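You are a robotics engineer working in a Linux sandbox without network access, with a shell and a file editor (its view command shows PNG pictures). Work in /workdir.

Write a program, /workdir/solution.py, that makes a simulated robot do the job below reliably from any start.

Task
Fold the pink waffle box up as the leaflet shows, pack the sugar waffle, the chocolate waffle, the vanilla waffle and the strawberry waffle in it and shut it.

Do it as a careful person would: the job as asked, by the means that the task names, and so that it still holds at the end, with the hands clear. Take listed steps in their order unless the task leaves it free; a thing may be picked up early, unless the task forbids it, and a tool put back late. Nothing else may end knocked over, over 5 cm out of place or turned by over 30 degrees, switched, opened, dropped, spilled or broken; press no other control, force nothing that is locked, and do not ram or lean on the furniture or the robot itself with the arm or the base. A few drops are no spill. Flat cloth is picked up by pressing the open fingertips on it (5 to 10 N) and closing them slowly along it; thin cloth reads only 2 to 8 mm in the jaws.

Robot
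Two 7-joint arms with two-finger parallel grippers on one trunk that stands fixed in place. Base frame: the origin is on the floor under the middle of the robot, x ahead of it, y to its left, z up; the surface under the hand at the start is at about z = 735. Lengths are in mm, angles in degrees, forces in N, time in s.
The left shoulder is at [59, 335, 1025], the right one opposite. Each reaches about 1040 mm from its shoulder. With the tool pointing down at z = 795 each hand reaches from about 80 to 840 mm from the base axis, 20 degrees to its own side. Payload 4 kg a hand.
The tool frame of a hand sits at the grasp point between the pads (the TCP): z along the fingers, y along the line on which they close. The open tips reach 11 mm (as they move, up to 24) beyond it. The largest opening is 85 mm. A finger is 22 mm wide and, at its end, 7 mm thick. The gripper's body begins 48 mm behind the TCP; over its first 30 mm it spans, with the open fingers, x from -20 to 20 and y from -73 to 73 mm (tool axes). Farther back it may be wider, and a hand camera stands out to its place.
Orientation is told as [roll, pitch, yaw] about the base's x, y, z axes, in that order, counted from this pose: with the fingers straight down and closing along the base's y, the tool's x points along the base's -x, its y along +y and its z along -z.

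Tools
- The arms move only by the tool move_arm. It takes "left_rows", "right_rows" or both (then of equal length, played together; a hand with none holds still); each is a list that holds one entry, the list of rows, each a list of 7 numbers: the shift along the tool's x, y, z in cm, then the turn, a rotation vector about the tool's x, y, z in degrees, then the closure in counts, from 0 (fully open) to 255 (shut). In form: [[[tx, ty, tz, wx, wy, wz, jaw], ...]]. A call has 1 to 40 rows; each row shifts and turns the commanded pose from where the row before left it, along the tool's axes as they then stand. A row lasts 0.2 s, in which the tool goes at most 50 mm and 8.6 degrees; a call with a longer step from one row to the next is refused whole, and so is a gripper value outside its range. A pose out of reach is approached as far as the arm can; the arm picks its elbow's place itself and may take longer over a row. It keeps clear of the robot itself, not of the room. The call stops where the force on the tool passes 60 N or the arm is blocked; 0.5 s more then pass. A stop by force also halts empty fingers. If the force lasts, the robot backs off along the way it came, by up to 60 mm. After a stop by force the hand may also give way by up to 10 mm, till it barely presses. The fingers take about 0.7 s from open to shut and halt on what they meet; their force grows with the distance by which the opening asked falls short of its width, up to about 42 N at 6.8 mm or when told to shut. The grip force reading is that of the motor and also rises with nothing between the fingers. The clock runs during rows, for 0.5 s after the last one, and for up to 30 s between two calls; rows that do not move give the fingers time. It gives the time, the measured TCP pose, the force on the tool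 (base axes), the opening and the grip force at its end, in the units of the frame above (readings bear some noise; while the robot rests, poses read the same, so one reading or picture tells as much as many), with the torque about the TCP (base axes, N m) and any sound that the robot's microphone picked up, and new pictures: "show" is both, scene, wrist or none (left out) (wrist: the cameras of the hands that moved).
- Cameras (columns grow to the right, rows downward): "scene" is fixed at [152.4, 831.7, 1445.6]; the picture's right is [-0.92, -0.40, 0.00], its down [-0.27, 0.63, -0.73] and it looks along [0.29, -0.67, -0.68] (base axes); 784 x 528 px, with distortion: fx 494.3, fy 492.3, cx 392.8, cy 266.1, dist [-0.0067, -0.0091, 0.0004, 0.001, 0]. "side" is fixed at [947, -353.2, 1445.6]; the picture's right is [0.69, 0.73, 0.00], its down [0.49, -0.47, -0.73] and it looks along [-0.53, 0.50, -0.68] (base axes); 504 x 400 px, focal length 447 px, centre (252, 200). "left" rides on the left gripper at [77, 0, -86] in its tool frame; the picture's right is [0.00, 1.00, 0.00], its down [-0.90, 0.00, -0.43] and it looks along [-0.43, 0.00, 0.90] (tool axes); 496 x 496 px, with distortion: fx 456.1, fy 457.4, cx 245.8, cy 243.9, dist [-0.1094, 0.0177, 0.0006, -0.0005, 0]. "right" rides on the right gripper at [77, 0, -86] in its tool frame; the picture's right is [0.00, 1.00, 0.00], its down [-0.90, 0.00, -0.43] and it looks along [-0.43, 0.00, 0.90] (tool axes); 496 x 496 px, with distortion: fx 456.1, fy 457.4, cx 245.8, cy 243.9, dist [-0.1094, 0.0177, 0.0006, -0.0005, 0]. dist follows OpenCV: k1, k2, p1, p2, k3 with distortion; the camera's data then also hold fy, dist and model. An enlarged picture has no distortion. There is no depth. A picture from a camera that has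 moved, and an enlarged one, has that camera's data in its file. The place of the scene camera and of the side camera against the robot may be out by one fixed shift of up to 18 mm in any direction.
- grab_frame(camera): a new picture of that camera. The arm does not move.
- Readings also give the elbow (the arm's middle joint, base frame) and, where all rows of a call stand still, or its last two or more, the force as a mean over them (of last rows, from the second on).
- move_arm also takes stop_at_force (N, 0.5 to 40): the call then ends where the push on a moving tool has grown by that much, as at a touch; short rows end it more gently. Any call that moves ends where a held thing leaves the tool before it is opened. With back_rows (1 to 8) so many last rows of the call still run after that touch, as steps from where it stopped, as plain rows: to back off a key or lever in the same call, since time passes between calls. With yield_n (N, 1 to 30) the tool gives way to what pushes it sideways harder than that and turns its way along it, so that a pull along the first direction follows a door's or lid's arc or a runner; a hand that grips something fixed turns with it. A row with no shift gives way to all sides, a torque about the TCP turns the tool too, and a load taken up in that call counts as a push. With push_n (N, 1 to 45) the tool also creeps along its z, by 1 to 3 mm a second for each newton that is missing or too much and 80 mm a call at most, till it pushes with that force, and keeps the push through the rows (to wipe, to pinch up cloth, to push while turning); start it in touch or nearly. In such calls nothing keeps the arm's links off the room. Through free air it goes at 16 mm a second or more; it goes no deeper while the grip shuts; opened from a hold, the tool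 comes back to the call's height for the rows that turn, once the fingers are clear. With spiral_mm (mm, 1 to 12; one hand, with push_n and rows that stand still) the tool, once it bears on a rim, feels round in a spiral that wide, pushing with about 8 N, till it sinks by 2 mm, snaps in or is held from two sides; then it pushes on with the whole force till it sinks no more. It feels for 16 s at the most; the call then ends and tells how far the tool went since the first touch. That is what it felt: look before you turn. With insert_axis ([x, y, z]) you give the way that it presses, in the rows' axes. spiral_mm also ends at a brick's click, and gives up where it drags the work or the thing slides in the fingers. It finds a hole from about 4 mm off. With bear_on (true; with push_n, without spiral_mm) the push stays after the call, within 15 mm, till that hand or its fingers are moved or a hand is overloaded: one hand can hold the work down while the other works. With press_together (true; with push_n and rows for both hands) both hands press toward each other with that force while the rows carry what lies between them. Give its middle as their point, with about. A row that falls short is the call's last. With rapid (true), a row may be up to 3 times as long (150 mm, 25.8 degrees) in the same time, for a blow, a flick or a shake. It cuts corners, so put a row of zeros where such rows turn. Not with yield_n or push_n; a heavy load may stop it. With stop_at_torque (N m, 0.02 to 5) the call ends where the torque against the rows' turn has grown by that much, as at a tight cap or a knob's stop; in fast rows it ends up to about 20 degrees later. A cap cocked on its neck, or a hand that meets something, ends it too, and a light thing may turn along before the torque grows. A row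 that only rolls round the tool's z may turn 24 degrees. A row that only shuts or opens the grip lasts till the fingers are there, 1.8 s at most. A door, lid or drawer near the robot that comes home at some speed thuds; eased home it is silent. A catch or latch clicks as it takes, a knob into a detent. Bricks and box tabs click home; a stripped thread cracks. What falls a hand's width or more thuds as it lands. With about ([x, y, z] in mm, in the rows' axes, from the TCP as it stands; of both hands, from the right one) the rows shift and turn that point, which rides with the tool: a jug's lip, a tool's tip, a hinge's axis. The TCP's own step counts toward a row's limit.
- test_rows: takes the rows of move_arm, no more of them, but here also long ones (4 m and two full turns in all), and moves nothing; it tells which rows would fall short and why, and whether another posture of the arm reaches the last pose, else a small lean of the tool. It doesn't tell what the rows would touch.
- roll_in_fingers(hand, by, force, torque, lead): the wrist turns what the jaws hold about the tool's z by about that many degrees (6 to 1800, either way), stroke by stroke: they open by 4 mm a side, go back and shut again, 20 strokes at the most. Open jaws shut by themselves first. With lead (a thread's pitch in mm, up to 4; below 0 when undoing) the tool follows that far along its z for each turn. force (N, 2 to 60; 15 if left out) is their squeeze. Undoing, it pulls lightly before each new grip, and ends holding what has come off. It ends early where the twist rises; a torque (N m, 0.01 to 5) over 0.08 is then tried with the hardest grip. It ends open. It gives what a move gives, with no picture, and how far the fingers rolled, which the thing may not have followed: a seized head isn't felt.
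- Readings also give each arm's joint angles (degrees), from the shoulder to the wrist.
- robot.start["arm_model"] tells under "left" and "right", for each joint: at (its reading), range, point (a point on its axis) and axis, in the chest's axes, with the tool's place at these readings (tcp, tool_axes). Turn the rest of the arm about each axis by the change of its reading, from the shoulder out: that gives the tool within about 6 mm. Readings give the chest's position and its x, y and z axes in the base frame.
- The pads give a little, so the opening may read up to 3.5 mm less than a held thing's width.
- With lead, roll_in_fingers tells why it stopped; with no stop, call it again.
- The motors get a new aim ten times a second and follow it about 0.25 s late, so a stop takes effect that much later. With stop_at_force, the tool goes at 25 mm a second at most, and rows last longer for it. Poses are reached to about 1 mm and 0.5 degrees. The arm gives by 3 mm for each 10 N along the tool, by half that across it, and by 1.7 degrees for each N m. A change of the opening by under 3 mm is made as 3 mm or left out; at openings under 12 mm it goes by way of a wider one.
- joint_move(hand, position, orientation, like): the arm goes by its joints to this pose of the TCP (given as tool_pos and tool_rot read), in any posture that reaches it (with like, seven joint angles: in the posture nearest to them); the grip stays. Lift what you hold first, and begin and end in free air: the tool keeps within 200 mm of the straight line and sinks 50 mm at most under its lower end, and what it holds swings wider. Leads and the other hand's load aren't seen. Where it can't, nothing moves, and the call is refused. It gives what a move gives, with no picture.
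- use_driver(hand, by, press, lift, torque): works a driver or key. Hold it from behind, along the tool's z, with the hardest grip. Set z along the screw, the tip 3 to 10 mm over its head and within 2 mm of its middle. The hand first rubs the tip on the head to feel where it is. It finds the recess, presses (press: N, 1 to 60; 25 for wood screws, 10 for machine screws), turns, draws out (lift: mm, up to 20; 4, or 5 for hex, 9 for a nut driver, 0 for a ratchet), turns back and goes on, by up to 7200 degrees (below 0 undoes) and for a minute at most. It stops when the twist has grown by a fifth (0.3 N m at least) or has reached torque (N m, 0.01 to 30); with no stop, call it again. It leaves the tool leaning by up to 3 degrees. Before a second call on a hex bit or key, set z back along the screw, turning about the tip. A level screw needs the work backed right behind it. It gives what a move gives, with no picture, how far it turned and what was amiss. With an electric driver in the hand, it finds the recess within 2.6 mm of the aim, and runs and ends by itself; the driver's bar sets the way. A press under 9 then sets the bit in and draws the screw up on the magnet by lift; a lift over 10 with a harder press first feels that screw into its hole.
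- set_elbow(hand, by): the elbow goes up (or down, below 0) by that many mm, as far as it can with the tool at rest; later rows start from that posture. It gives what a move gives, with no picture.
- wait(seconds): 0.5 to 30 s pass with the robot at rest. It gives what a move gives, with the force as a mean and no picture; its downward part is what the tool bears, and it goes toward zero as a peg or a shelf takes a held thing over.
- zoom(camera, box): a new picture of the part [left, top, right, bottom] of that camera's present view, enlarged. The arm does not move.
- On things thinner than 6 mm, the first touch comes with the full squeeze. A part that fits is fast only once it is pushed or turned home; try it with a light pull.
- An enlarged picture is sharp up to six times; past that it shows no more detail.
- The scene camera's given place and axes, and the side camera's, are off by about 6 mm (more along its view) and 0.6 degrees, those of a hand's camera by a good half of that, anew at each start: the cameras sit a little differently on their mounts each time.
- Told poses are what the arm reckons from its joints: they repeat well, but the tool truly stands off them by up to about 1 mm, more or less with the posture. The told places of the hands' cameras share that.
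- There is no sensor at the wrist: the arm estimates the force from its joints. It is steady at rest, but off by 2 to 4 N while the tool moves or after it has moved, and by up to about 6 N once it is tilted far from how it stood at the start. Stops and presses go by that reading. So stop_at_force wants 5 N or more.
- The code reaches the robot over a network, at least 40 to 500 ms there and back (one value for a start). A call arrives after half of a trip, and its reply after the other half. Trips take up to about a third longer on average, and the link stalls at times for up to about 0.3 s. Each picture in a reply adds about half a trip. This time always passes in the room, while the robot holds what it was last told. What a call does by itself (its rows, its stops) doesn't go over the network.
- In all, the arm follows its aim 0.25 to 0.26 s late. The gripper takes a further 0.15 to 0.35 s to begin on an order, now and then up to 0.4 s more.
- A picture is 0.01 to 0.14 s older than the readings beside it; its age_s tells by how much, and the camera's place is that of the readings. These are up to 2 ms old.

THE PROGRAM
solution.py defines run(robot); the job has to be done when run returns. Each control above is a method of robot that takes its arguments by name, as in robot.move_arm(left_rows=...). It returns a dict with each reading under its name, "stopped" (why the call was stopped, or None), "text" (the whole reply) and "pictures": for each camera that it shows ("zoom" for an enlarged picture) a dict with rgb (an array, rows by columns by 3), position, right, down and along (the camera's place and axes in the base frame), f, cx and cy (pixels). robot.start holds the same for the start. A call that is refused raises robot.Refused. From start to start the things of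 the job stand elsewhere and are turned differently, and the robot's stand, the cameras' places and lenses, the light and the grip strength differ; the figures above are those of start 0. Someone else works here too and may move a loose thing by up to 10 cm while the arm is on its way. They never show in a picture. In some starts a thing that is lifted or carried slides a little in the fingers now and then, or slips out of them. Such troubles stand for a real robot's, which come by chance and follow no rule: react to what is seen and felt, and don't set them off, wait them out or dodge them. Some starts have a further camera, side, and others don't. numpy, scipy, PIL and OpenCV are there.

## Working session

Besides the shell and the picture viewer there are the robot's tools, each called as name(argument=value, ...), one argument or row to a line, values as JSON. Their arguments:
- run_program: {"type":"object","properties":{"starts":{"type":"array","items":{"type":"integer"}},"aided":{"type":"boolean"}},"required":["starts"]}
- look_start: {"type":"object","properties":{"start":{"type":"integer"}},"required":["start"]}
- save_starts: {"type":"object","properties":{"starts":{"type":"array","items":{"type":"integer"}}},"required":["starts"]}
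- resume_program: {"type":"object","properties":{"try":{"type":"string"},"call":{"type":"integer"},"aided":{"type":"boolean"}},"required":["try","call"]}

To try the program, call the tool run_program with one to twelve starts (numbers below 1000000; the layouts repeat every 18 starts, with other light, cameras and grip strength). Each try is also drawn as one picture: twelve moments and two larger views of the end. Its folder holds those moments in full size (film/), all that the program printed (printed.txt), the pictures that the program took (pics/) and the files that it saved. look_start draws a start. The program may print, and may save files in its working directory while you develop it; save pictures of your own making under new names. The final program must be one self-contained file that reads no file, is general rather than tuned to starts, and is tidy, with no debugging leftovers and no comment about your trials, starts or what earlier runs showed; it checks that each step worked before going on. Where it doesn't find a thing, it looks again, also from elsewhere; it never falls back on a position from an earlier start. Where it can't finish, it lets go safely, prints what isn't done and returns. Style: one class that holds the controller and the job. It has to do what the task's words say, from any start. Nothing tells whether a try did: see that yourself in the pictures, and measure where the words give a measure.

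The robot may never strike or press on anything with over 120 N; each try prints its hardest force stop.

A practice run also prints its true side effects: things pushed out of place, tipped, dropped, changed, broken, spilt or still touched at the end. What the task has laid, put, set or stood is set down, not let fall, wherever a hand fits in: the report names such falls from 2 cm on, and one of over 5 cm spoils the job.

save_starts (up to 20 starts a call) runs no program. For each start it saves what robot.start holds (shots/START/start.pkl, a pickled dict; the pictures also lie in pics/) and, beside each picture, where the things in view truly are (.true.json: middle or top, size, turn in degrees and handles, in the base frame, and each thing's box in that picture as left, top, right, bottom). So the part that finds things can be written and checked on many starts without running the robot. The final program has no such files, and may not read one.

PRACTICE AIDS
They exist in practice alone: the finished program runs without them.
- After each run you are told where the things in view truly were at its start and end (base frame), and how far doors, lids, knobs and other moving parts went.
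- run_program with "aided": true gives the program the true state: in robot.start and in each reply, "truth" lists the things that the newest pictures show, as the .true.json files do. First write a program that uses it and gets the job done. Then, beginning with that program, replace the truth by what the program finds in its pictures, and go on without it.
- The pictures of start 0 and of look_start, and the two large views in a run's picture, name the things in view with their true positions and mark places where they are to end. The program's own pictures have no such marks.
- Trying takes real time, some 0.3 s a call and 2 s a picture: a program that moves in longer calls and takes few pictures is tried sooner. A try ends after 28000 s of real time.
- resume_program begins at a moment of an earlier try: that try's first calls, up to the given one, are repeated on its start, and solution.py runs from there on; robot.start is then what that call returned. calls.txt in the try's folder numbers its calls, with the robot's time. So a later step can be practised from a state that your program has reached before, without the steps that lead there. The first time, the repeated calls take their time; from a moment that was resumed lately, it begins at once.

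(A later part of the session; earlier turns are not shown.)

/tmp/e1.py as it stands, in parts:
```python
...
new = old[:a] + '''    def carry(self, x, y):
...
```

View /workdir/runs/113_start7009/film.png

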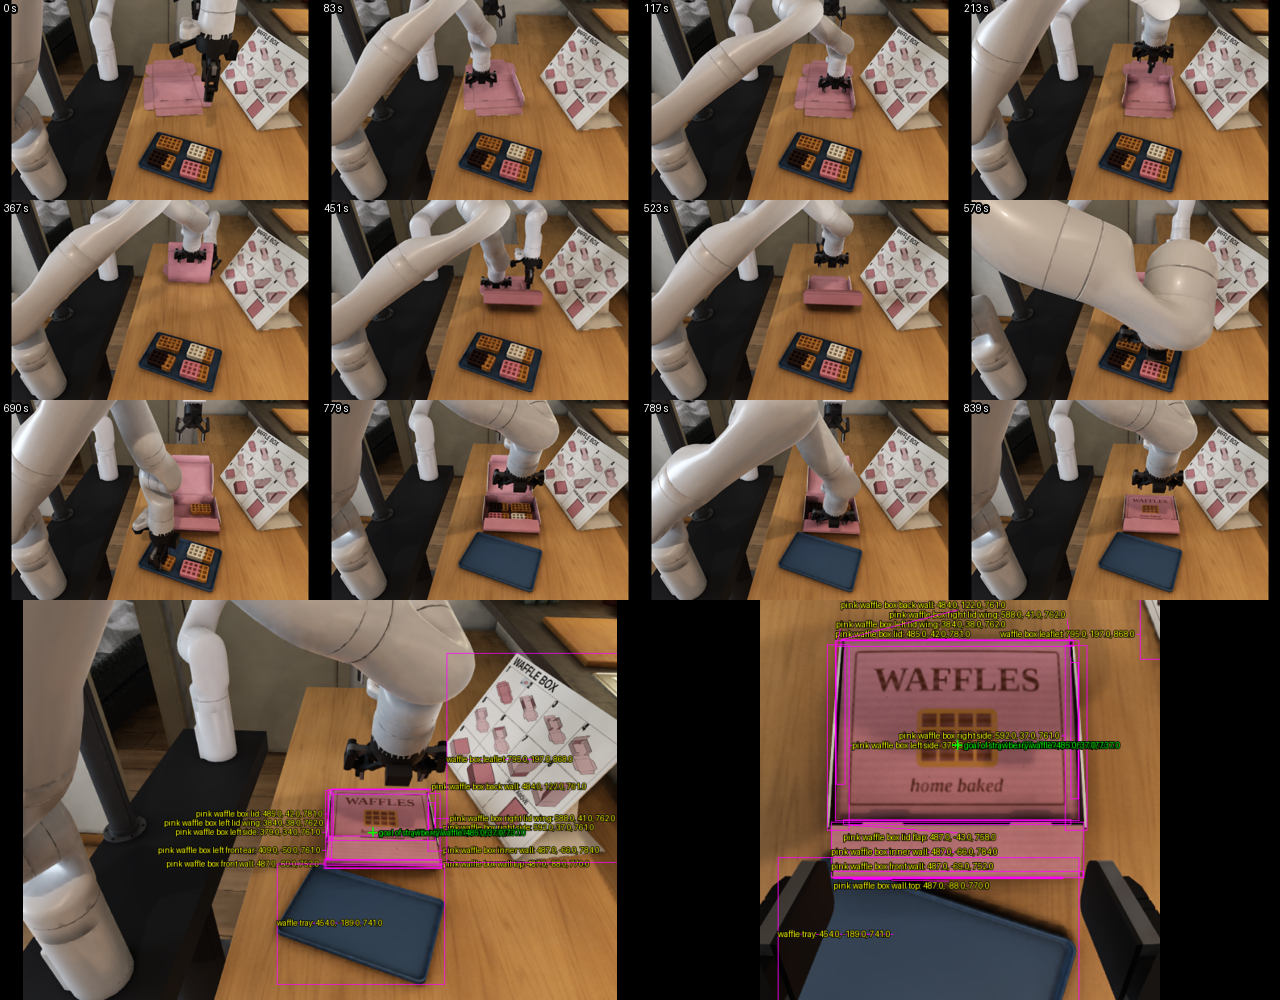

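```bash
cd /workdir && cat src/d_fold.py && cat src/g_job.py
```

```text
    # ---------------------------------------------------------------- folding

    def flap_poses(self, hinge, outward, yaw, opening):
        """Gives a function for the poses of a hand that works on a flap with the sides of its two fingers.

        Its arguments: how far the fingers' near sides stand out from the crease, the height of their tips,
        by how much the first finger is higher than the second, and by how much it is nearer to the crease.
        """
        outward = turn(UP, self.box[2]) @ [*outward, 0.0]
        along = np.cross(UP, outward)
        span = opening + PAD_THICKNESS

        def pose(out, height, higher=0.0, nearer=0.0):
            axes = turn(outward, np.degrees(higher / span)) @ turn(UP, np.degrees(nearer / span)) @ self.axes(yaw)
            point = self.at(*hinge, height) + outward * (out + PAD_HALF_WIDTH)
            return point - tip_reach(opening) * axes[:, 2], axes

        return pose, outward

    def catch_edge(self, hand, pose, outward, length, opening, push=9.0, height=70.0):
        """Gets the fingers' sides behind the edge of a flap that lies flat on the table.

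        One finger bears on the edge and lifts it by friction; then the other, still down on the table,
        takes the edge over well above its tip. Gives the table's height, the edge's distance from the
        crease, and the rows of that handover.
        """
        lead = 5.0
        self.travel(hand, *pose(length + 10, 5.0, -0.8, lead), opening, height)
        free = self.force(hand)
        self.move(hand, [pose(length + 10, -5.0, -0.8, lead)], step=2.5, stop_at_force=6.0)
        floor = self.pose(hand)[0][2] - pose(length + 10, 0.0, -0.8, lead)[0][2] - 0.4
        out = length + lead / 2 - push * GIVE_SIDEWAYS
        self.move(hand, [pose(length + 8, floor, -0.8, lead), pose(out, floor, -0.8, lead)], step=2.5)
        for _ in range(2):
            missing = push - (self.force(hand) - free) @ outward
            if abs(missing) < 2.0:
                break
            out -= np.clip(missing * GIVE_SIDEWAYS, -4, 4)
            self.move(hand, [pose(out, floor, -0.8, lead)], step=2.5)
        way = [pose(out - 0.4 * t, floor + 3.5 * t, -0.8 + 7 * t, lead) for t in np.linspace(0.25, 1, 4)]
        way += [pose(out - 0.4, floor + 3.5, 6.2, lead * t) for t in np.linspace(0.5, -1, 4)]
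        way += [pose(out - 1.0 - 0.5 * t, floor + 3.5 + 2.5 * t, 6.2 * (1 - t), -lead) for t in np.linspace(0.33, 1, 3)]
        return floor, out - lead / 2 + push * GIVE_SIDEWAYS, way

    def fold_flap(self, hand, hinge, outward, length, angle, yaw, opening=70.0, dwell=7.0):
        """Folds a flat flap over to this angle and keeps it there till the crease has set."""
        pose, outward = self.flap_poses(hinge, outward, yaw, opening)
        floor, edge, way = self.catch_edge(hand, pose, outward, length, opening)
        overlap = 9.0
        for a in np.arange(25.0, 86.0, 6.0):
            squeeze = np.interp(a, [25, 45, 85], [6.5, 5.0, 1.0])
            way.append(pose(length * cos(a) + (edge - length) - squeeze, floor + length * sin(a) - overlap))
        radius = length - overlap - 2
        over = [pose(radius * cos(a) + (edge - length) - 1.0 * sin(a), floor + 1 + radius * sin(a) + 0.5 * cos(a))
                for a in np.linspace(92, angle, 2 + int((angle - 92) / 8))]
        self.move(hand, way + over)
        self.rest(dwell)
        self.move(hand, over[::-2] + [pose(18.0, floor + radius), pose(18.0, floor + length + 12)])

    def fold_ear(self, hand, side, end, axes):
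        """Swings an ear inward with one finger, while the other backs its side wall from outside."""
        angle = 146.0

        def pose(a, opening, gap=0.0):
            pushing = min(1.0, a / 90.0)
            inward = 40 * sin(a) - (gap + 10.0) * (1 - pushing) - PAD_THICKNESS * (a <= 90) * pushing
            along = 40 * cos(a) + PAD_HALF_WIDTH * pushing
            middle = self.at(side * (HALF_X - inward + opening / 2), end * (EAR_Y + along), 17.0)
            return (*self.tip_at(middle, axes, opening), opening)

        def backed(a):
            return max(40 * sin(a) + 2.0, 16.0)

        self.travel(hand, *pose(0.0, 22.0, 14.0), height=70.0)
        way = [pose(a, 22.0) for a in (0.0, 15.0, 30.0)] + [pose(30.0, opening) for opening in (29.0, 36.0, 43.0, 50.0, 50.0)]
        way += [pose(a, 50.0) for a in np.linspace(45, 105, 5)]
        way += [pose(a, backed(a) + 6 * (angle - a) / (angle - 105)) for a in np.linspace(105, angle, 5)[1:]]
        self.move(hand, way)
        self.rest(4.5)
        self.move(hand, [pose(120.0, 50.0), pose(100.0, 50.0), pose(80.0, 50.0), pose(62.0, 50.0)])

    def raise_front(self, hand):
        """Lifts the front wall, with the rim and the inner wall that hang on it, off the table and stands it up."""
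        length, opening = WALL + RIM + INNER, 60.0
        pose, outward = self.flap_poses((0, -HALF_Y), (0, -1), -90.0, opening)
        floor, edge, way = self.catch_edge(hand, pose, outward, length, opening, push=7.0)
        for a in np.arange(11.0, 88.0, 4.0):
            radius = np.interp(a, [10, 30], [length - 1, length - 3])
            squeeze = np.interp(a, [10, 45, 85], [5.0, 4.0, 1.0])
            overlap = np.interp(a, [10, 50, 85], [9.0, 11.0, 18.0])
            way.append(pose(radius * cos(a) + (edge - length) - squeeze, floor + radius * sin(a) - overlap))
        self.move(hand, way)
        self.rest(2.0)
        self.move(hand, [pose(40.0, 70.0), pose(100.0, 55.0), pose(115.0, 55.0)], step=20.0)

    def straddle(self, outer, height, opening, lean=0.0):
        """The pose of a hand across the front wall, given the y of its outer finger's pad."""
        return (*self.tip_at(self.at(0, outer + opening / 2 * cos(lean), height), self.axes(0, -8, lean), opening), opening)

    def roll_front(self, hand, highest=np.inf):
        """Rolls the inner wall over the ears with one finger, till the other has come down outside the front wall."""
        way = [(-196.0, 62.0), (-164.0, 74.0)] + [(-129 + 38 * cos(a) - PAD_THICKNESS, 51 + 33 * sin(a)) for a in np.linspace(95, 0, 9)]
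        self.travel(hand, *self.straddle(-236.0, 55.0, 46.0), height=55.0)
        self.move(hand, [self.straddle(y, min(z, highest), 46.0) for y, z in way], step=12.0)

    def regain_front(self, hand):
        """Stands a rolled front wall that has sprung back up again, with one finger over its inner wall."""
        self.travel(hand, *self.straddle(-175.0, 20.0, 40.0, -35.0), height=70.0)
        way = [self.straddle(-125.0, 20.0, 40.0, -35.0), self.straddle(-88.0, 32.0, 40.0, -35.0)]
        self.move(hand, way + [self.straddle(-88.0, 32.0, 40.0, lean) for lean in np.linspace(-30, 0, 7)], step=8.0)

    def pinch_front(self, hand):
        """Pinches the inner wall against the front wall, rising so that its tabs ride over the floor, and then holds it loosely."""
        outer = -HALF_Y - CARD / 2
        place, axes = self.aim[hand]
        way = [(np.r_[place[:2], self.straddle(outer, 36.0, 46.0)[0][2]], axes), self.straddle(outer, 30.0, 38.0)]
        for _ in range(3):
            if not self.move(hand, way + [self.straddle(outer, 8.0, 38.0)], step=5.0, stop_at_force=22.0):
                raise RuntimeError("the fingers met something at the front wall")
            way = [self.straddle(outer, 8.0, opening) for opening in np.linspace(34, 4, 7)]
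            self.move(hand, way + [self.straddle(outer + 2.0, height, 4.0) for height in (8, 8, 10, 12, 14, 16, 16, 16)])
            if 5.0 < self.reading[hand + "_width"] < 10.5:
                self.pinched = True
                self.move(hand, [self.straddle(outer + 2.0, 9.0, 4.0)] * 2 + [self.straddle(outer, 9.0, 8.3)] * 4)
                return
            way = [self.straddle(outer, 16.0, 38.0)] * 4
        raise RuntimeError("the inner wall did not come round")

    def lock_front(self):
        """Presses the rim down beside the pinch, till the inner wall's two tabs have clicked into their slots; that squares the sides."""
        self.lift_off(LEFT)
        axes = self.axes(90, 18)
        aside, over = (self.tip_at(self.at(85, y, WALL + 13), axes, 0.0) for y in (60, RIM / 2 - HALF_Y))
        self.travel(LEFT, *aside, 0.0, height=70.0)
        self.move(LEFT, [over] * 2, step=25.0)
        for force in (15.0, 25.0, 38.0):
            if self.clicks < 2:
                self.move(LEFT, [(over[0] - 36.0 * UP, axes)], step=3.0, stop_at_force=force)
        self.move(LEFT, [over, aside], step=20.0)
        self.move(RIGHT, [(*self.aim[RIGHT], 30.0)] * 4 + [self.straddle(-97.5, 80.0, 30.0)])
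        self.angles.update(dict.fromkeys(("far wall", "near wall", "far front ear", "near front ear"), 89.5))

    def make_wall(self, side):
        self.hold(RIGHT, -70 if side > 0 else 30, 0, self.axes(-90, 0, -20), against=(0 if side > 0 else 3, 0))
        self.fold_flap(LEFT, (side * HALF_X, 0), (side, 0), WALL, 144.0, 0.0, dwell=14.0)

    def make_ears(self, end):
        """Swings in those of the two ears at this end of the box that are not yet in."""
        if end > 0:
            self.hold(RIGHT, 0, -35, self.axes(-90, 0, -20), push=20.0)
        else:
            self.hold(LEFT, 0, 88, self.axes(0, 10), push=20.0)
        for side, name in ((1, "far"), (-1, "near")):
            if end > 0 and self.angles[name + " back ear"] < 60.0:
                self.fold_ear(LEFT, side, end, self.axes(90))
            if end < 0 and self.angles[name + " front ear"] < 60.0:
                self.fold_ear(RIGHT, side, end, self.axes(-90, 0, -12 if side > 0 else 0))

    def make_front(self):
        self.hold(LEFT, 0, 88, self.axes(0, 10))
        self.clicks = 0
        if not self.pinched and self.angles["front wall"] < 43.0:
            self.raise_front(RIGHT)
            self.roll_front(RIGHT)
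        elif not self.pinched:
            self.roll_front(RIGHT, highest=68.0)
        elif self.angles["front wall"] < 70.0:
            self.regain_front(RIGHT)
        else:
            self.travel(RIGHT, *self.straddle(-97.5, 62.0, 46.0), height=70.0)
        self.pinch_front(RIGHT)
        self.lock_front()


    # ---------------------------------------------------------------- room

    def clearance(self, points):
        """For each set of points: the least distance to the leaflet's face and to the tray with its waffles."""
        leaflet, tray = within(self.leaflet, points), np.abs(within(self.tray, points))
        gaps = np.maximum(LEAFLET_SLOPE * leaflet[..., 2] - leaflet[..., 0], np.abs(leaflet[..., 1]) - LEAFLET_HALF_WIDTH - 25.0)
        return np.minimum(gaps, np.max(tray - TRAY - (6.0, 6.0, 18.0), -1)).min(-1)

    def margin(self, step, poses):
        """For each pose of the box: the room that the box and the hands have to spare in this step."""
        margin = self.clearance(placed(poses, self.box_points(floor=0.0)))
        for hand, x, y, z, yaw, lean, opening in STATIONS[step]:
            axes = attitude(yaw, 0.0, lean)
            tcp = np.array([x, y, z]) - tip_reach(opening) * axes[:, 2]
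            reach = np.linalg.norm(placed(poses, [tcp - WRIST_TO_TCP * axes[:, 2]])[:, 0] - self.shoulder[hand], axis=1)
            room = self.clearance(placed(poses, tcp + hand_corners(opening) @ axes.T))
            lever = np.linalg.norm((placed(poses, [[x, y, z]])[:, 0] - self.shoulder[hand])[:, :2], axis=1) * (z == CARD)
            margin = np.min([margin, room, reach - SHORTEST_REACH, LONGEST_REACH - reach, PRESSING_REACH - lever], 0)
        return margin

    def best_place(self, step):
        """A pose for the box that suits this step and as many of the next ones as may be, and has a free way to it."""
        stage, ideal = next(stage for stage in STAGES if step in stage[0])
        poses = np.add(ideal, grid(steps(60.0, 4.0), steps(160.0, 8.0), steps(12.0, 3.0)))
        margins = np.minimum.accumulate([self.margin(name, poses) for name in stage[stage.index(step):]])
        served = np.sum(margins > 3.0, 0)
        worth = 100.0 * served + np.minimum(margins[np.maximum(served - 1, 0), np.arange(len(poses))], 20.0)
        worth -= np.abs(poses - ideal) @ (0.1, 0.05, 0.7)
        points = self.box_points()
        least = min(self.clearance(placed(self.box, points)), 5.0) - 2.0
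        for pose in poses[np.argsort(-worth)[:500]]:
            if self.clearance(placed(np.linspace(self.box, pose, 8), points)).min() > least:
                return pose
        raise RuntimeError(f"there is no room for the step '{step}'")

    def make_room(self, step):
        """Slides the box to a better place if this step can't be done well where it lies."""
        handle = next((handle for panel, (least, *handle) in HANDLES.items() if self.angles[panel] > least), None)
        ideal = next(ideal for stage, ideal in STAGES if step in stage)
        for _ in range(2 if handle else 0):
            margin = self.margin(step, self.box[None])[0]
            askew = abs(self.box[2]) > 15.0 or self.box[0] < ideal[0] - 40.0
            if margin > 10.0 and not askew:
                return
            goal = self.best_place(step)
            no_better = margin > self.margin(step, goal[None])[0] - 6.0
            if no_better and (not askew or np.all(np.abs(goal - self.box) < (12.0, 25.0, 4.0))):
                return
            if handle[0] == LEFT:
                self.travel(RIGHT, np.array([goal[0] - 20.0, min(goal[1], self.box[1]) - 200.0, TABLE + 190.0]), attitude(-90, 0, -35))
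            self.drag(handle, goal)
            self.check()

    # ---------------------------------------------------------------- the job

    def let_go(self):
        """Frees both hands from whatever they do; a waffle that is still held is set down first."""
        if self.carrying:
            self.carrying = False
            self.shift(RIGHT, (TABLE + LOWEST_HEIGHT + tip_reach(50.0) - self.aim[RIGHT][0][2]) * UP, step=5.0, stop_at_force=7.0)
        for hand in (LEFT, RIGHT):
            if hand in self.relief:
                self.lift_off(hand)
            self.aim[hand] = self.pose(hand)
            self.move(hand, [(*self.aim[hand], min(FULL_OPENING, self.reading[hand + "_width"] + 12.0))])
            self.shift(hand, max(0.0, TABLE + 110.0 - self.aim[hand][0][2]) * UP)

    def stand_back(self):
        """Takes the hands off the box, to where their cameras look down on its body and on its lid."""
        for hand in list(self.relief):
            self.lift_off(hand)
        ways = [(LEFT, self.at(0, 230, 250), self.axes(90, 0, 25)), (RIGHT, self.at(0, -120, 235), self.axes(-90, 0, -35))]
        for hand, *pose in ways[::-1] if within(self.box, self.aim[RIGHT][0])[1] > 50.0 else ways:
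            self.travel(hand, *pose, FULL_OPENING)

    def recover(self, trouble):
        """Gets both arms free and into their usual postures after a step has gone wrong."""
        print(f"Trying again: {trouble}.")
        self.let_go()
        self.stand_back()
        for hand in (LEFT, RIGHT):
            self.swing_to(hand, *self.aim[hand])

    def check(self, expected=()):
        """Looks at the box; tells whether these creases stand within their ranges (least, usual, most)."""
        expected = dict(expected)
        self.angles.update({crease: usual for crease, (_, usual, _) in expected.items()})
        for _ in range(3):
            before = self.box
            self.stand_back()
            views = self.take()
            if self.locate_box(views, list(expected)) and np.linalg.norm(self.box - before) < 60.0:
                self.locate_neighbours(views)
                return all(least <= self.angles[crease] <= most for crease, (least, _, most) in expected.items())
        raise RuntimeError("the box is not to be made out")

    def look_round(self, aside):
        """Views of the blank from all sides, and of the tray and the leaflet beside it."""
        y = min(self.box[1] - 380.0, self.aim[LEFT][0][1] - 260.0) - aside
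        self.swing_to(RIGHT, np.array([340.0, y, TABLE + 360.0]), attitude(-10.0))
        self.swing_to(LEFT, self.at(0, 90, 320), attitude(15.0))
        views = self.take(LEFT, RIGHT)
        for x, y, yaw in ((40, 200, 180), (0, 120, 265)):
            self.travel(LEFT, self.at(x, y, 320), attitude(yaw))
            views += self.take(LEFT)
        self.stand_back()
        views += self.take()
        self.travel(RIGHT, self.at(0, -100, 260), attitude(-170.0, 0.0, -20.0))
        return views + self.take(RIGHT)

    def survey(self):
        """Finds the blank, with its lid toward the left, the tray and the leaflet, and trues the cameras on the blank."""
        views = [make_view(*item) for item in self.robot.start["pictures"].items()]
        for aside in (0.0, 80.0, 160.0):
            views = self.balance(views)
            self.box, _ = self.search(views, "pink", self.patch(views, "pink", 300.0), 170.0, 72.0, self.box_points(), step=18.0)
            self.fit_box(views, reaches=(25.0, 12.0))
            try:
                views = self.balance(views + self.look_round(aside))
                self.true_cameras(views)
                self.locate_neighbours(views)
                found = max(map(self.on_table_colour, views)) < 0.06 and self.tray is not None and self.leaflet is not None
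                if found and self.clearance(placed(self.box, self.box_points())) > -60.0:
                    return
            except RuntimeError as trouble:
                print(f"Looking again: {trouble}.")
            self.mounts = {camera: np.zeros(6) for camera in self.mounts}
            self.tray = self.leaflet = None
            views = self.take()
        raise RuntimeError("the blank, the tray and the leaflet were not all found")

    def fold(self, step, action, expected):
        """Does a step till the box shows its result."""
        for _ in range(4):
            try:
                self.make_room(step)
                action()
                if self.check(expected):
                    return
            except RuntimeError as trouble:
                self.recover(trouble)
                self.check(expected)
        raise RuntimeError(f"the step '{step}' did not succeed")

    def plan(self):
        """The steps of the job: their names, what does them, and the angles at which they leave their creases."""
        square, ear, wing, rolled = (78.0, 86.0, 110.0), (55.0, 88.0, 130.0), (80.0, 90.0, 110.0), (30.0, 90.0, 150.0)
        resting = {"floor": (-10.0, 38.0, 70.0), "back wall": (-10.0, 0.0, 70.0)}
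        walls = [("far wall", lambda: self.make_wall(1), {"far wall": square}),
                 ("near wall", lambda: self.make_wall(-1), {"near wall": square})]
        if self.margin("far wall", self.box[None]) < min(0.0, self.margin("near wall", self.box[None])):
            walls.reverse()
        return walls + [
            ("back ears", lambda: self.make_ears(1), {"far back ear": ear, "near back ear": ear}),
            ("front ears", lambda: self.make_ears(-1), {"far front ear": ear, "near front ear": ear}),
            ("front wall", self.make_front, {"front wall": (82.0, 90.0, 98.0), "rim": rolled, "inner wall": rolled}),
            ("back wall", self.make_back, ON_LID),
            ("far wing", lambda: self.make_wing(1), {**resting, "far wing": wing}),
            ("near wing", lambda: self.make_wing(-1), {**resting, "near wing": wing}),
            ("flap", self.make_flap, {**resting, "flap": (45.0, 60.0, 100.0)}),
            ("setting upright", self.set_upright, ON_FLOOR),
            ("packing", self.pack, {}),
            ("lid", self.shut_lid, {"back wall": (80.0, 88.0, 100.0), "lid": (84.0, 93.0, 130.0)}),
        ]
```

```bash
cd /workdir && ls runs/113_start7009 runs/113_start7009/film; ls runs/113_start7009/pics | grep png | tr '\n' ' '; sed -n '1,5p' runs/113_start7009/calls.txt | cut -c1-300; cat src/z_run.py; cat src/e_lid.py
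```

```text
runs/113_start7009:
calls.txt
film
film.png
pics
printed.txt
solution.py

runs/113_start7009/film:
00_0s.png
01_83s.png
02_117s.png
03_213s.png
04_367s.png
05_451s.png
06_523s.png
07_576s.png
08_690s.png
09_779s.png
10_789s.png
11_839s.png
000_left.png 000_right.png 000_scene.png 000_side.png 003_left.png 004_right.png 008_left.png 010_left.png 014_scene.png 015_right.png 016_left.png 017_side.png 019_right.png 022_scene.png 023_right.png 024_left.png 025_side.png 030_scene.png 031_right.png 032_left.png 033_side.png 047_scene.png 048_right.png 049_left.png 050_side.png 054_scene.png 055_right.png 056_left.png 057_side.png 065_scene.png 066_right.png 067_left.png 068_side.png 070_scene.png 071_right.png 072_left.png 073_side.png 077_scene.png 078_right.png 079_left.png 080_side.png 095_scene.png 096_right.png 097_left.png 098_side.png 100_scene.png 101_right.png 102_left.png 103_side.png 107_scene.png 108_right.png 109_left.png 110_side.png 125_scene.png 126_right.png 127_left.png 128_side.png 130_scene.png 131_right.png 132_left.png 133_side.png 137_scene.png 138_right.png 139_left.png 140_side.png 154_scene.png 155_right.png 156_left.png 157_side.png 159_scene.png 160_right.png 161_left.png 162_side.png 166_scene.png 167_right.png 168_left.png 169_side.png 195_scene.png 196_right.png 197_left.png 198_side.png 201_scene.png 202_right.png 203_left.png 204_side.png 217_scene.png 218_right.png 219_left.png 220_side.png 223_scene.png 224_right.png 225_left.png 226_side.png 232_scene.png 233_right.png 234_left.png 235_side.png 238_scene.png 239_right.png 240_left.png 241_side.png 245_scene.png 246_right.png 247_left.png 248_side.png 260_scene.png 261_right.png 262_left.png 263_side.png 266_scene.png 267_right.png 268_left.png 269_side.png 273_scene.png 274_right.png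 275_left.png 276_side.png 288_scene.png 289_right.png 290_left.png 291_side.png 294_scene.png 295_right.png 296_left.png 297_side.png 301_scene.png 302_right.png 303_left.png 304_side.png 316_scene.png 317_right.png 318_left.png 319_side.png 322_scene.png 323_right.png 324_left.png 325_side.png 332_scene.png 333_right.png 334_left.png 335_side.png 337_right.png 339_right.png 341_right.png 343_right.png 348_scene.png 349_right.png 350_left.png 351_side.png 354_scene.png 355_right.png 356_left.png 357_side.png 358_right.png 364_right.png 366_right.png 368_right.png 370_right.png 375_scene.png 376_right.png 377_left.png 378_side.png 391_scene.png 392_right.png 393_left.png 394_side.png 396_right.png 398_right.png 400_right.png 402_right.png 407_scene.png 408_right.png 409_left.png 410_side.png 413_scene.png 414_right.png 415_left.png 416_side.png 417_right.png 423_right.png 425_right.png 427_right.png 429_right.png 434_scene.png 435_right.png 436_left.png 437_side.png 441_scene.png 442_right.png 443_left.png 444_side.png 445_right.png 451_right.png 453_right.png 455_right.png 457_right.png 462_scene.png 463_right.png 464_left.png 465_side.png 468_scene.png 469_right.png 470_left.png 471_side.png 472_right.png 478_right.png 481_scene.png 482_right.png 483_left.png 484_side.png 486_scene.png 487_right.png 488_left.png 489_side.png 493_scene.png 494_right.png 495_left.png 496_side.png 519_scene.png 520_right.png 521_left.png 522_side.png 1 2.7 s joint_move
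2 4.5 s joint_move
3 4.8 s grab_frame
4 5.1 s grab_frame
5 10.8 s move_arm

    def work(self):
        """Does the job; where it can't be finished, lets go and tells what is left to do."""
        undone = ["whole job"]
        try:
            self.survey()
            plan = self.plan()
            for index, step in enumerate(plan):
                undone = [name for name, *_ in plan[index:]]
                self.fold(*step)
            print("The box is folded, packed and shut.")
        except (RuntimeError, self.robot.Refused) as trouble:
            print(f"Giving up: {trouble}. Not done: {', '.join(undone)}.")
            self.let_go()


def run(robot):
    WaffleBoxJob(robot).work()
    def take_body(self, lean):
        """Takes the box by its far wall, with this lean, to rock its body about the back crease.

        Gives a function for the left hand's pose, of the floor's angle and of how far the hand is raised.
        """
        axes, hinge = self.axes(270, 0, lean), self.at(0, HALF_Y, CARD / 2)
        place = self.at(HALF_X, 60, 20) - tip_reach(0.0) * axes[:, 2]

        def pose(angle, raised=0.0):
            swing = turn(axes[:, 1], -angle)
            return hinge + swing @ (place - hinge) + raised * UP, swing @ axes

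        first = pose(self.angles["floor"])
        self.travel(RIGHT, self.at(-20, -350, 235), self.axes(-90, 0, -35), FULL_OPENING)
        self.approach(LEFT, *first, 30.0)
        self.move(LEFT, [(*first, 0.0)] * 5)
        return pose

    def make_back(self):
        """Folds the back wall against the ears, with the table behind it; the box is left resting on its flat lid.

        The left hand rocks the body up and keeps the crease down, and the right one pushes the floor fully upright.
        """
        pose = self.take_body(-43.0)
        clear, home = (self.tip_at(self.at(0, y, 115), self.axes(-90, 0, -35), FULL_OPENING) for y in (-110.0, HALF_Y - 4.0))
        self.move(LEFT, [pose(*stop) for stop in np.linspace((self.angles["floor"], 0.0), (90.0, -9.0), 24)])
        self.move(RIGHT, [clear])
        self.move(RIGHT, [home], step=10.0)
        self.rest(8.0)
        self.move(RIGHT, [clear], step=20.0)
        self.move(LEFT, [pose(*stop) for stop in np.linspace((90.0, -9.0), (44.0, 0.0), 12)])
        self.move(LEFT, [(*pose(44.0), 30.0)] * 4 + [pose(44.0, 75.0)])

    def set_upright(self):
        if self.angles["floor"] > 20.0:
            pose = self.take_body(-10.0)
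            self.move(LEFT, [pose(angle) for angle in np.linspace(self.angles["floor"], 0.0, 12)])
            self.move(LEFT, [(*pose(0.0), 30.0)] * 4 + [pose(0.0, 75.0)])

    def hold_lid(self, x, y, against, aside):
        """Holds the lid down with the right hand, once the left one has gone aside to this place and yaw."""
        if self.angles["back wall"] > 20.0:
            self.make_back()
            self.check(ON_LID)
        self.travel(LEFT, self.at(*aside[:2], 95), self.axes(aside[2]), 55.0, height=70.0)
        self.hold(RIGHT, x, y, self.axes(-90, 0, -36), against=against)

    def make_wing(self, side):
        middle = LID_Y + 95.0
        self.hold_lid(-62 if side > 0 else 25, middle - 10, (0 if side > 0 else 3, 0), (side * 175, middle, 0))
        self.fold_flap(LEFT, (side * LID_HALF_X, middle), (side, 0), WING, 155.0, 0.0, opening=55.0)

    def make_flap(self):
        """Creases the lid's flap only so far that it still springs against the front wall, which keeps the lid shut."""
        self.hold_lid(0, 195, (0, 3), (0, 370, 270))
        self.fold_flap(LEFT, (0, LID_Y + LID), (0, 1), FLAP, 103.0, 270.0)

    def lid_pusher(self, angle, gap=0.0):
        """The pose in which the left hand's front finger holds the lid at this angle to the table.

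        Up to 90 degrees the back wall swings with the lid. Toward the end the finger comes straight down,
        and the hand's other finger passes behind the back wall, with this gap.
        """
        lean, opening = 33.0, 76.0
        axes = self.axes(180, 0, lean)
        wall, reach = min(angle, 90.0), opening * cos(lean) - 1.0 - gap
        radius = min(140.0, reach / max(-cos(angle), 1e-6))
        contact = np.array([HALF_Y + WALL * cos(wall) + radius * cos(angle) + sin(angle),
                            CARD / 2 + WALL * sin(wall) + radius * sin(angle) - cos(angle)])
        corner = opening / 2 + PAD_THICKNESS * (angle < 180.0 - lean)
        middle = contact + corner * np.array([cos(lean), -sin(lean)])
        return self.at(0, *middle) - tip_reach(opening) * axes[:, 2], axes, opening

    def flap_pusher(self, lid, slope, radius=28.0):
        """The pose in which the right hand's fingertips hold the flap at this slope, with the lid this far open."""
        lean = 28.0
        axes = self.axes(-90, 0, -lean)
        root = np.array([HALF_Y - LID * cos(lid), CARD / 2 + WALL + LID * sin(lid)])
        contact = root - radius * np.array([cos(slope), sin(slope)]) - [1.0, 0.0]
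        middle = contact - PAD_HALF_WIDTH * np.array([cos(lean), sin(lean)])
        return self.at(0, *middle) - tip_reach(FULL_OPENING) * axes[:, 2], axes

    def shut_lid(self):
        """Brings the lid over, tucks its flap in behind the front wall and presses it home."""
        self.hold(RIGHT, 0, -HALF_Y + 1.0, self.axes(-90, 0, -28), push=12.0, level=WALL - 1, height=90.0)
        place, axes, opening = self.lid_pusher(22.0)
        self.travel(LEFT, place + self.along(0, 50, 0), axes, opening, height=190.0)
        self.move(LEFT, [self.lid_pusher(a, 4.0) for a in np.arange(22.0, 123.0, 4.0)])
        self.lift_off(RIGHT)
        self.move(RIGHT, [self.flap_pusher(24.0, 10.0, 75.0)])
        self.move(LEFT, [self.lid_pusher(a, 4.0) for a in np.arange(126.0, 157.0, 3.0)] + [self.lid_pusher(156.0)])
        self.move(RIGHT, [self.flap_pusher(24.0, slope) for slope in np.arange(10.0, 91.0, 5.0)] + [self.flap_pusher(22.0, 88.0, 27.0)])
        for lid, radius in ((20.0, 30.0), (16.0, 30.0), (13.0, 24.0), (10.0, 16.0)):
            self.move(LEFT, [self.lid_pusher(180.0 - lid)])
            self.move(RIGHT, [self.flap_pusher(lid, 88.0, radius)])
        self.angles["flap"] = 85.0
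        self.shift(RIGHT, self.along(0, -70, 30))
        self.move(LEFT, [self.lid_pusher(a) for a in np.arange(172.0, 186.0, 2.0)], stop_at_force=12.0)
        self.rest(6.0)
        self.shift(LEFT, self.along(0, 10, 20), step=5.0)
```

```bash
cd /workdir && cat > /tmp/sh.py <<'E'
import sys
from PIL import Image, ImageDraw
d=sys.argv[1]; names=sys.argv[3:]; cols=int(sys.argv[2])
ims=[]
for n in names:
    im=Image.open(f'{d}/pics/{n}.png').convert('RGB'); im=im.resize((int(im.width*400/im.height),400)) ; ImageDraw.Draw(im).text((4,4),n,fill=(255,255,0)); ims.append(im)
w=max(i.width for i in ims)
S=Image.new('RGB',(w*cols,400*((len(ims)+cols-1)//cols)))
for k,i in enumerate(ims): S.paste(i,(w*(k%cols),400*(k//cols)))
S.save('/tmp/sheet.png')
E
python3 /tmp/sh.py runs/113_start7009 4 167_right 196_right 197_left 202_right 218_right 233_right 323_right 333_right; sed -n '168,240p' runs/113_start7009/calls.txt | cut -c1-200
```

```text
168 324.1 s move_arm
169 326.5 s move_arm
170 330.4 s move_arm
171 330.6 s grab_frame
172 331.0 s grab_frame
173 331.3 s grab_frame
174 331.7 s grab_frame
175 335.1 s move_arm
176 341.2 s move_arm
177 341.5 s grab_frame
178 341.9 s grab_frame
179 342.2 s grab_frame
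180 342.5 s grab_frame
181 344.2 s move_arm
182 346.6 s move_arm
183 352.1 s move_arm
184 354.0 s move_arm
185 358.7 s move_arm
186 367.4 s wait
187 370.3 s move_arm
188 373.4 s move_arm
189 375.8 s move_arm
190 381.7 s move_arm
191 383.2 s move_arm
192 383.4 s grab_frame
193 383.8 s grab_frame
194 384.1 s grab_frame
195 384.5 s grab_frame
196 389.5 s move_arm
197 395.4 s move_arm
198 395.6 s grab_frame
199 396.0 s grab_frame
200 396.3 s grab_frame
201 396.7 s grab_frame
202 398.5 s move_arm
203 401.1 s move_arm
204 405.4 s move_arm
205 411.7 s move_arm
206 413.4 s move_arm
207 413.7 s grab_frame
208 414.0 s grab_frame
209 414.4 s grab_frame
210 414.7 s grab_frame
211 418.9 s move_arm
212 421.6 s move_arm
213 421.9 s grab_frame
214 422.2 s grab_frame
215 422.6 s grab_frame
216 422.9 s grab_frame
217 425.0 s move_arm
218 426.5 s move_arm
219 427.8 s move_arm
220 428.1 s grab_frame
221 428.4 s grab_frame
222 428.8 s grab_frame
223 429.1 s grab_frame
224 431.2 s move_arm
225 432.8 s move_arm
226 434.9 s move_arm
227 436.0 s move_arm
228 443.0 s move_arm
229 450.7 s wait
230 452.8 s move_arm
231 454.7 s move_arm
232 458.0 s move_arm
233 461.7 s move_arm
234 462.0 s grab_frame
235 462.3 s grab_frame
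236 462.7 s grab_frame
237 463.0 s grab_frame
238 467.7 s move_arm
239 470.6 s move_arm
240 470.8 s grab_frame
```

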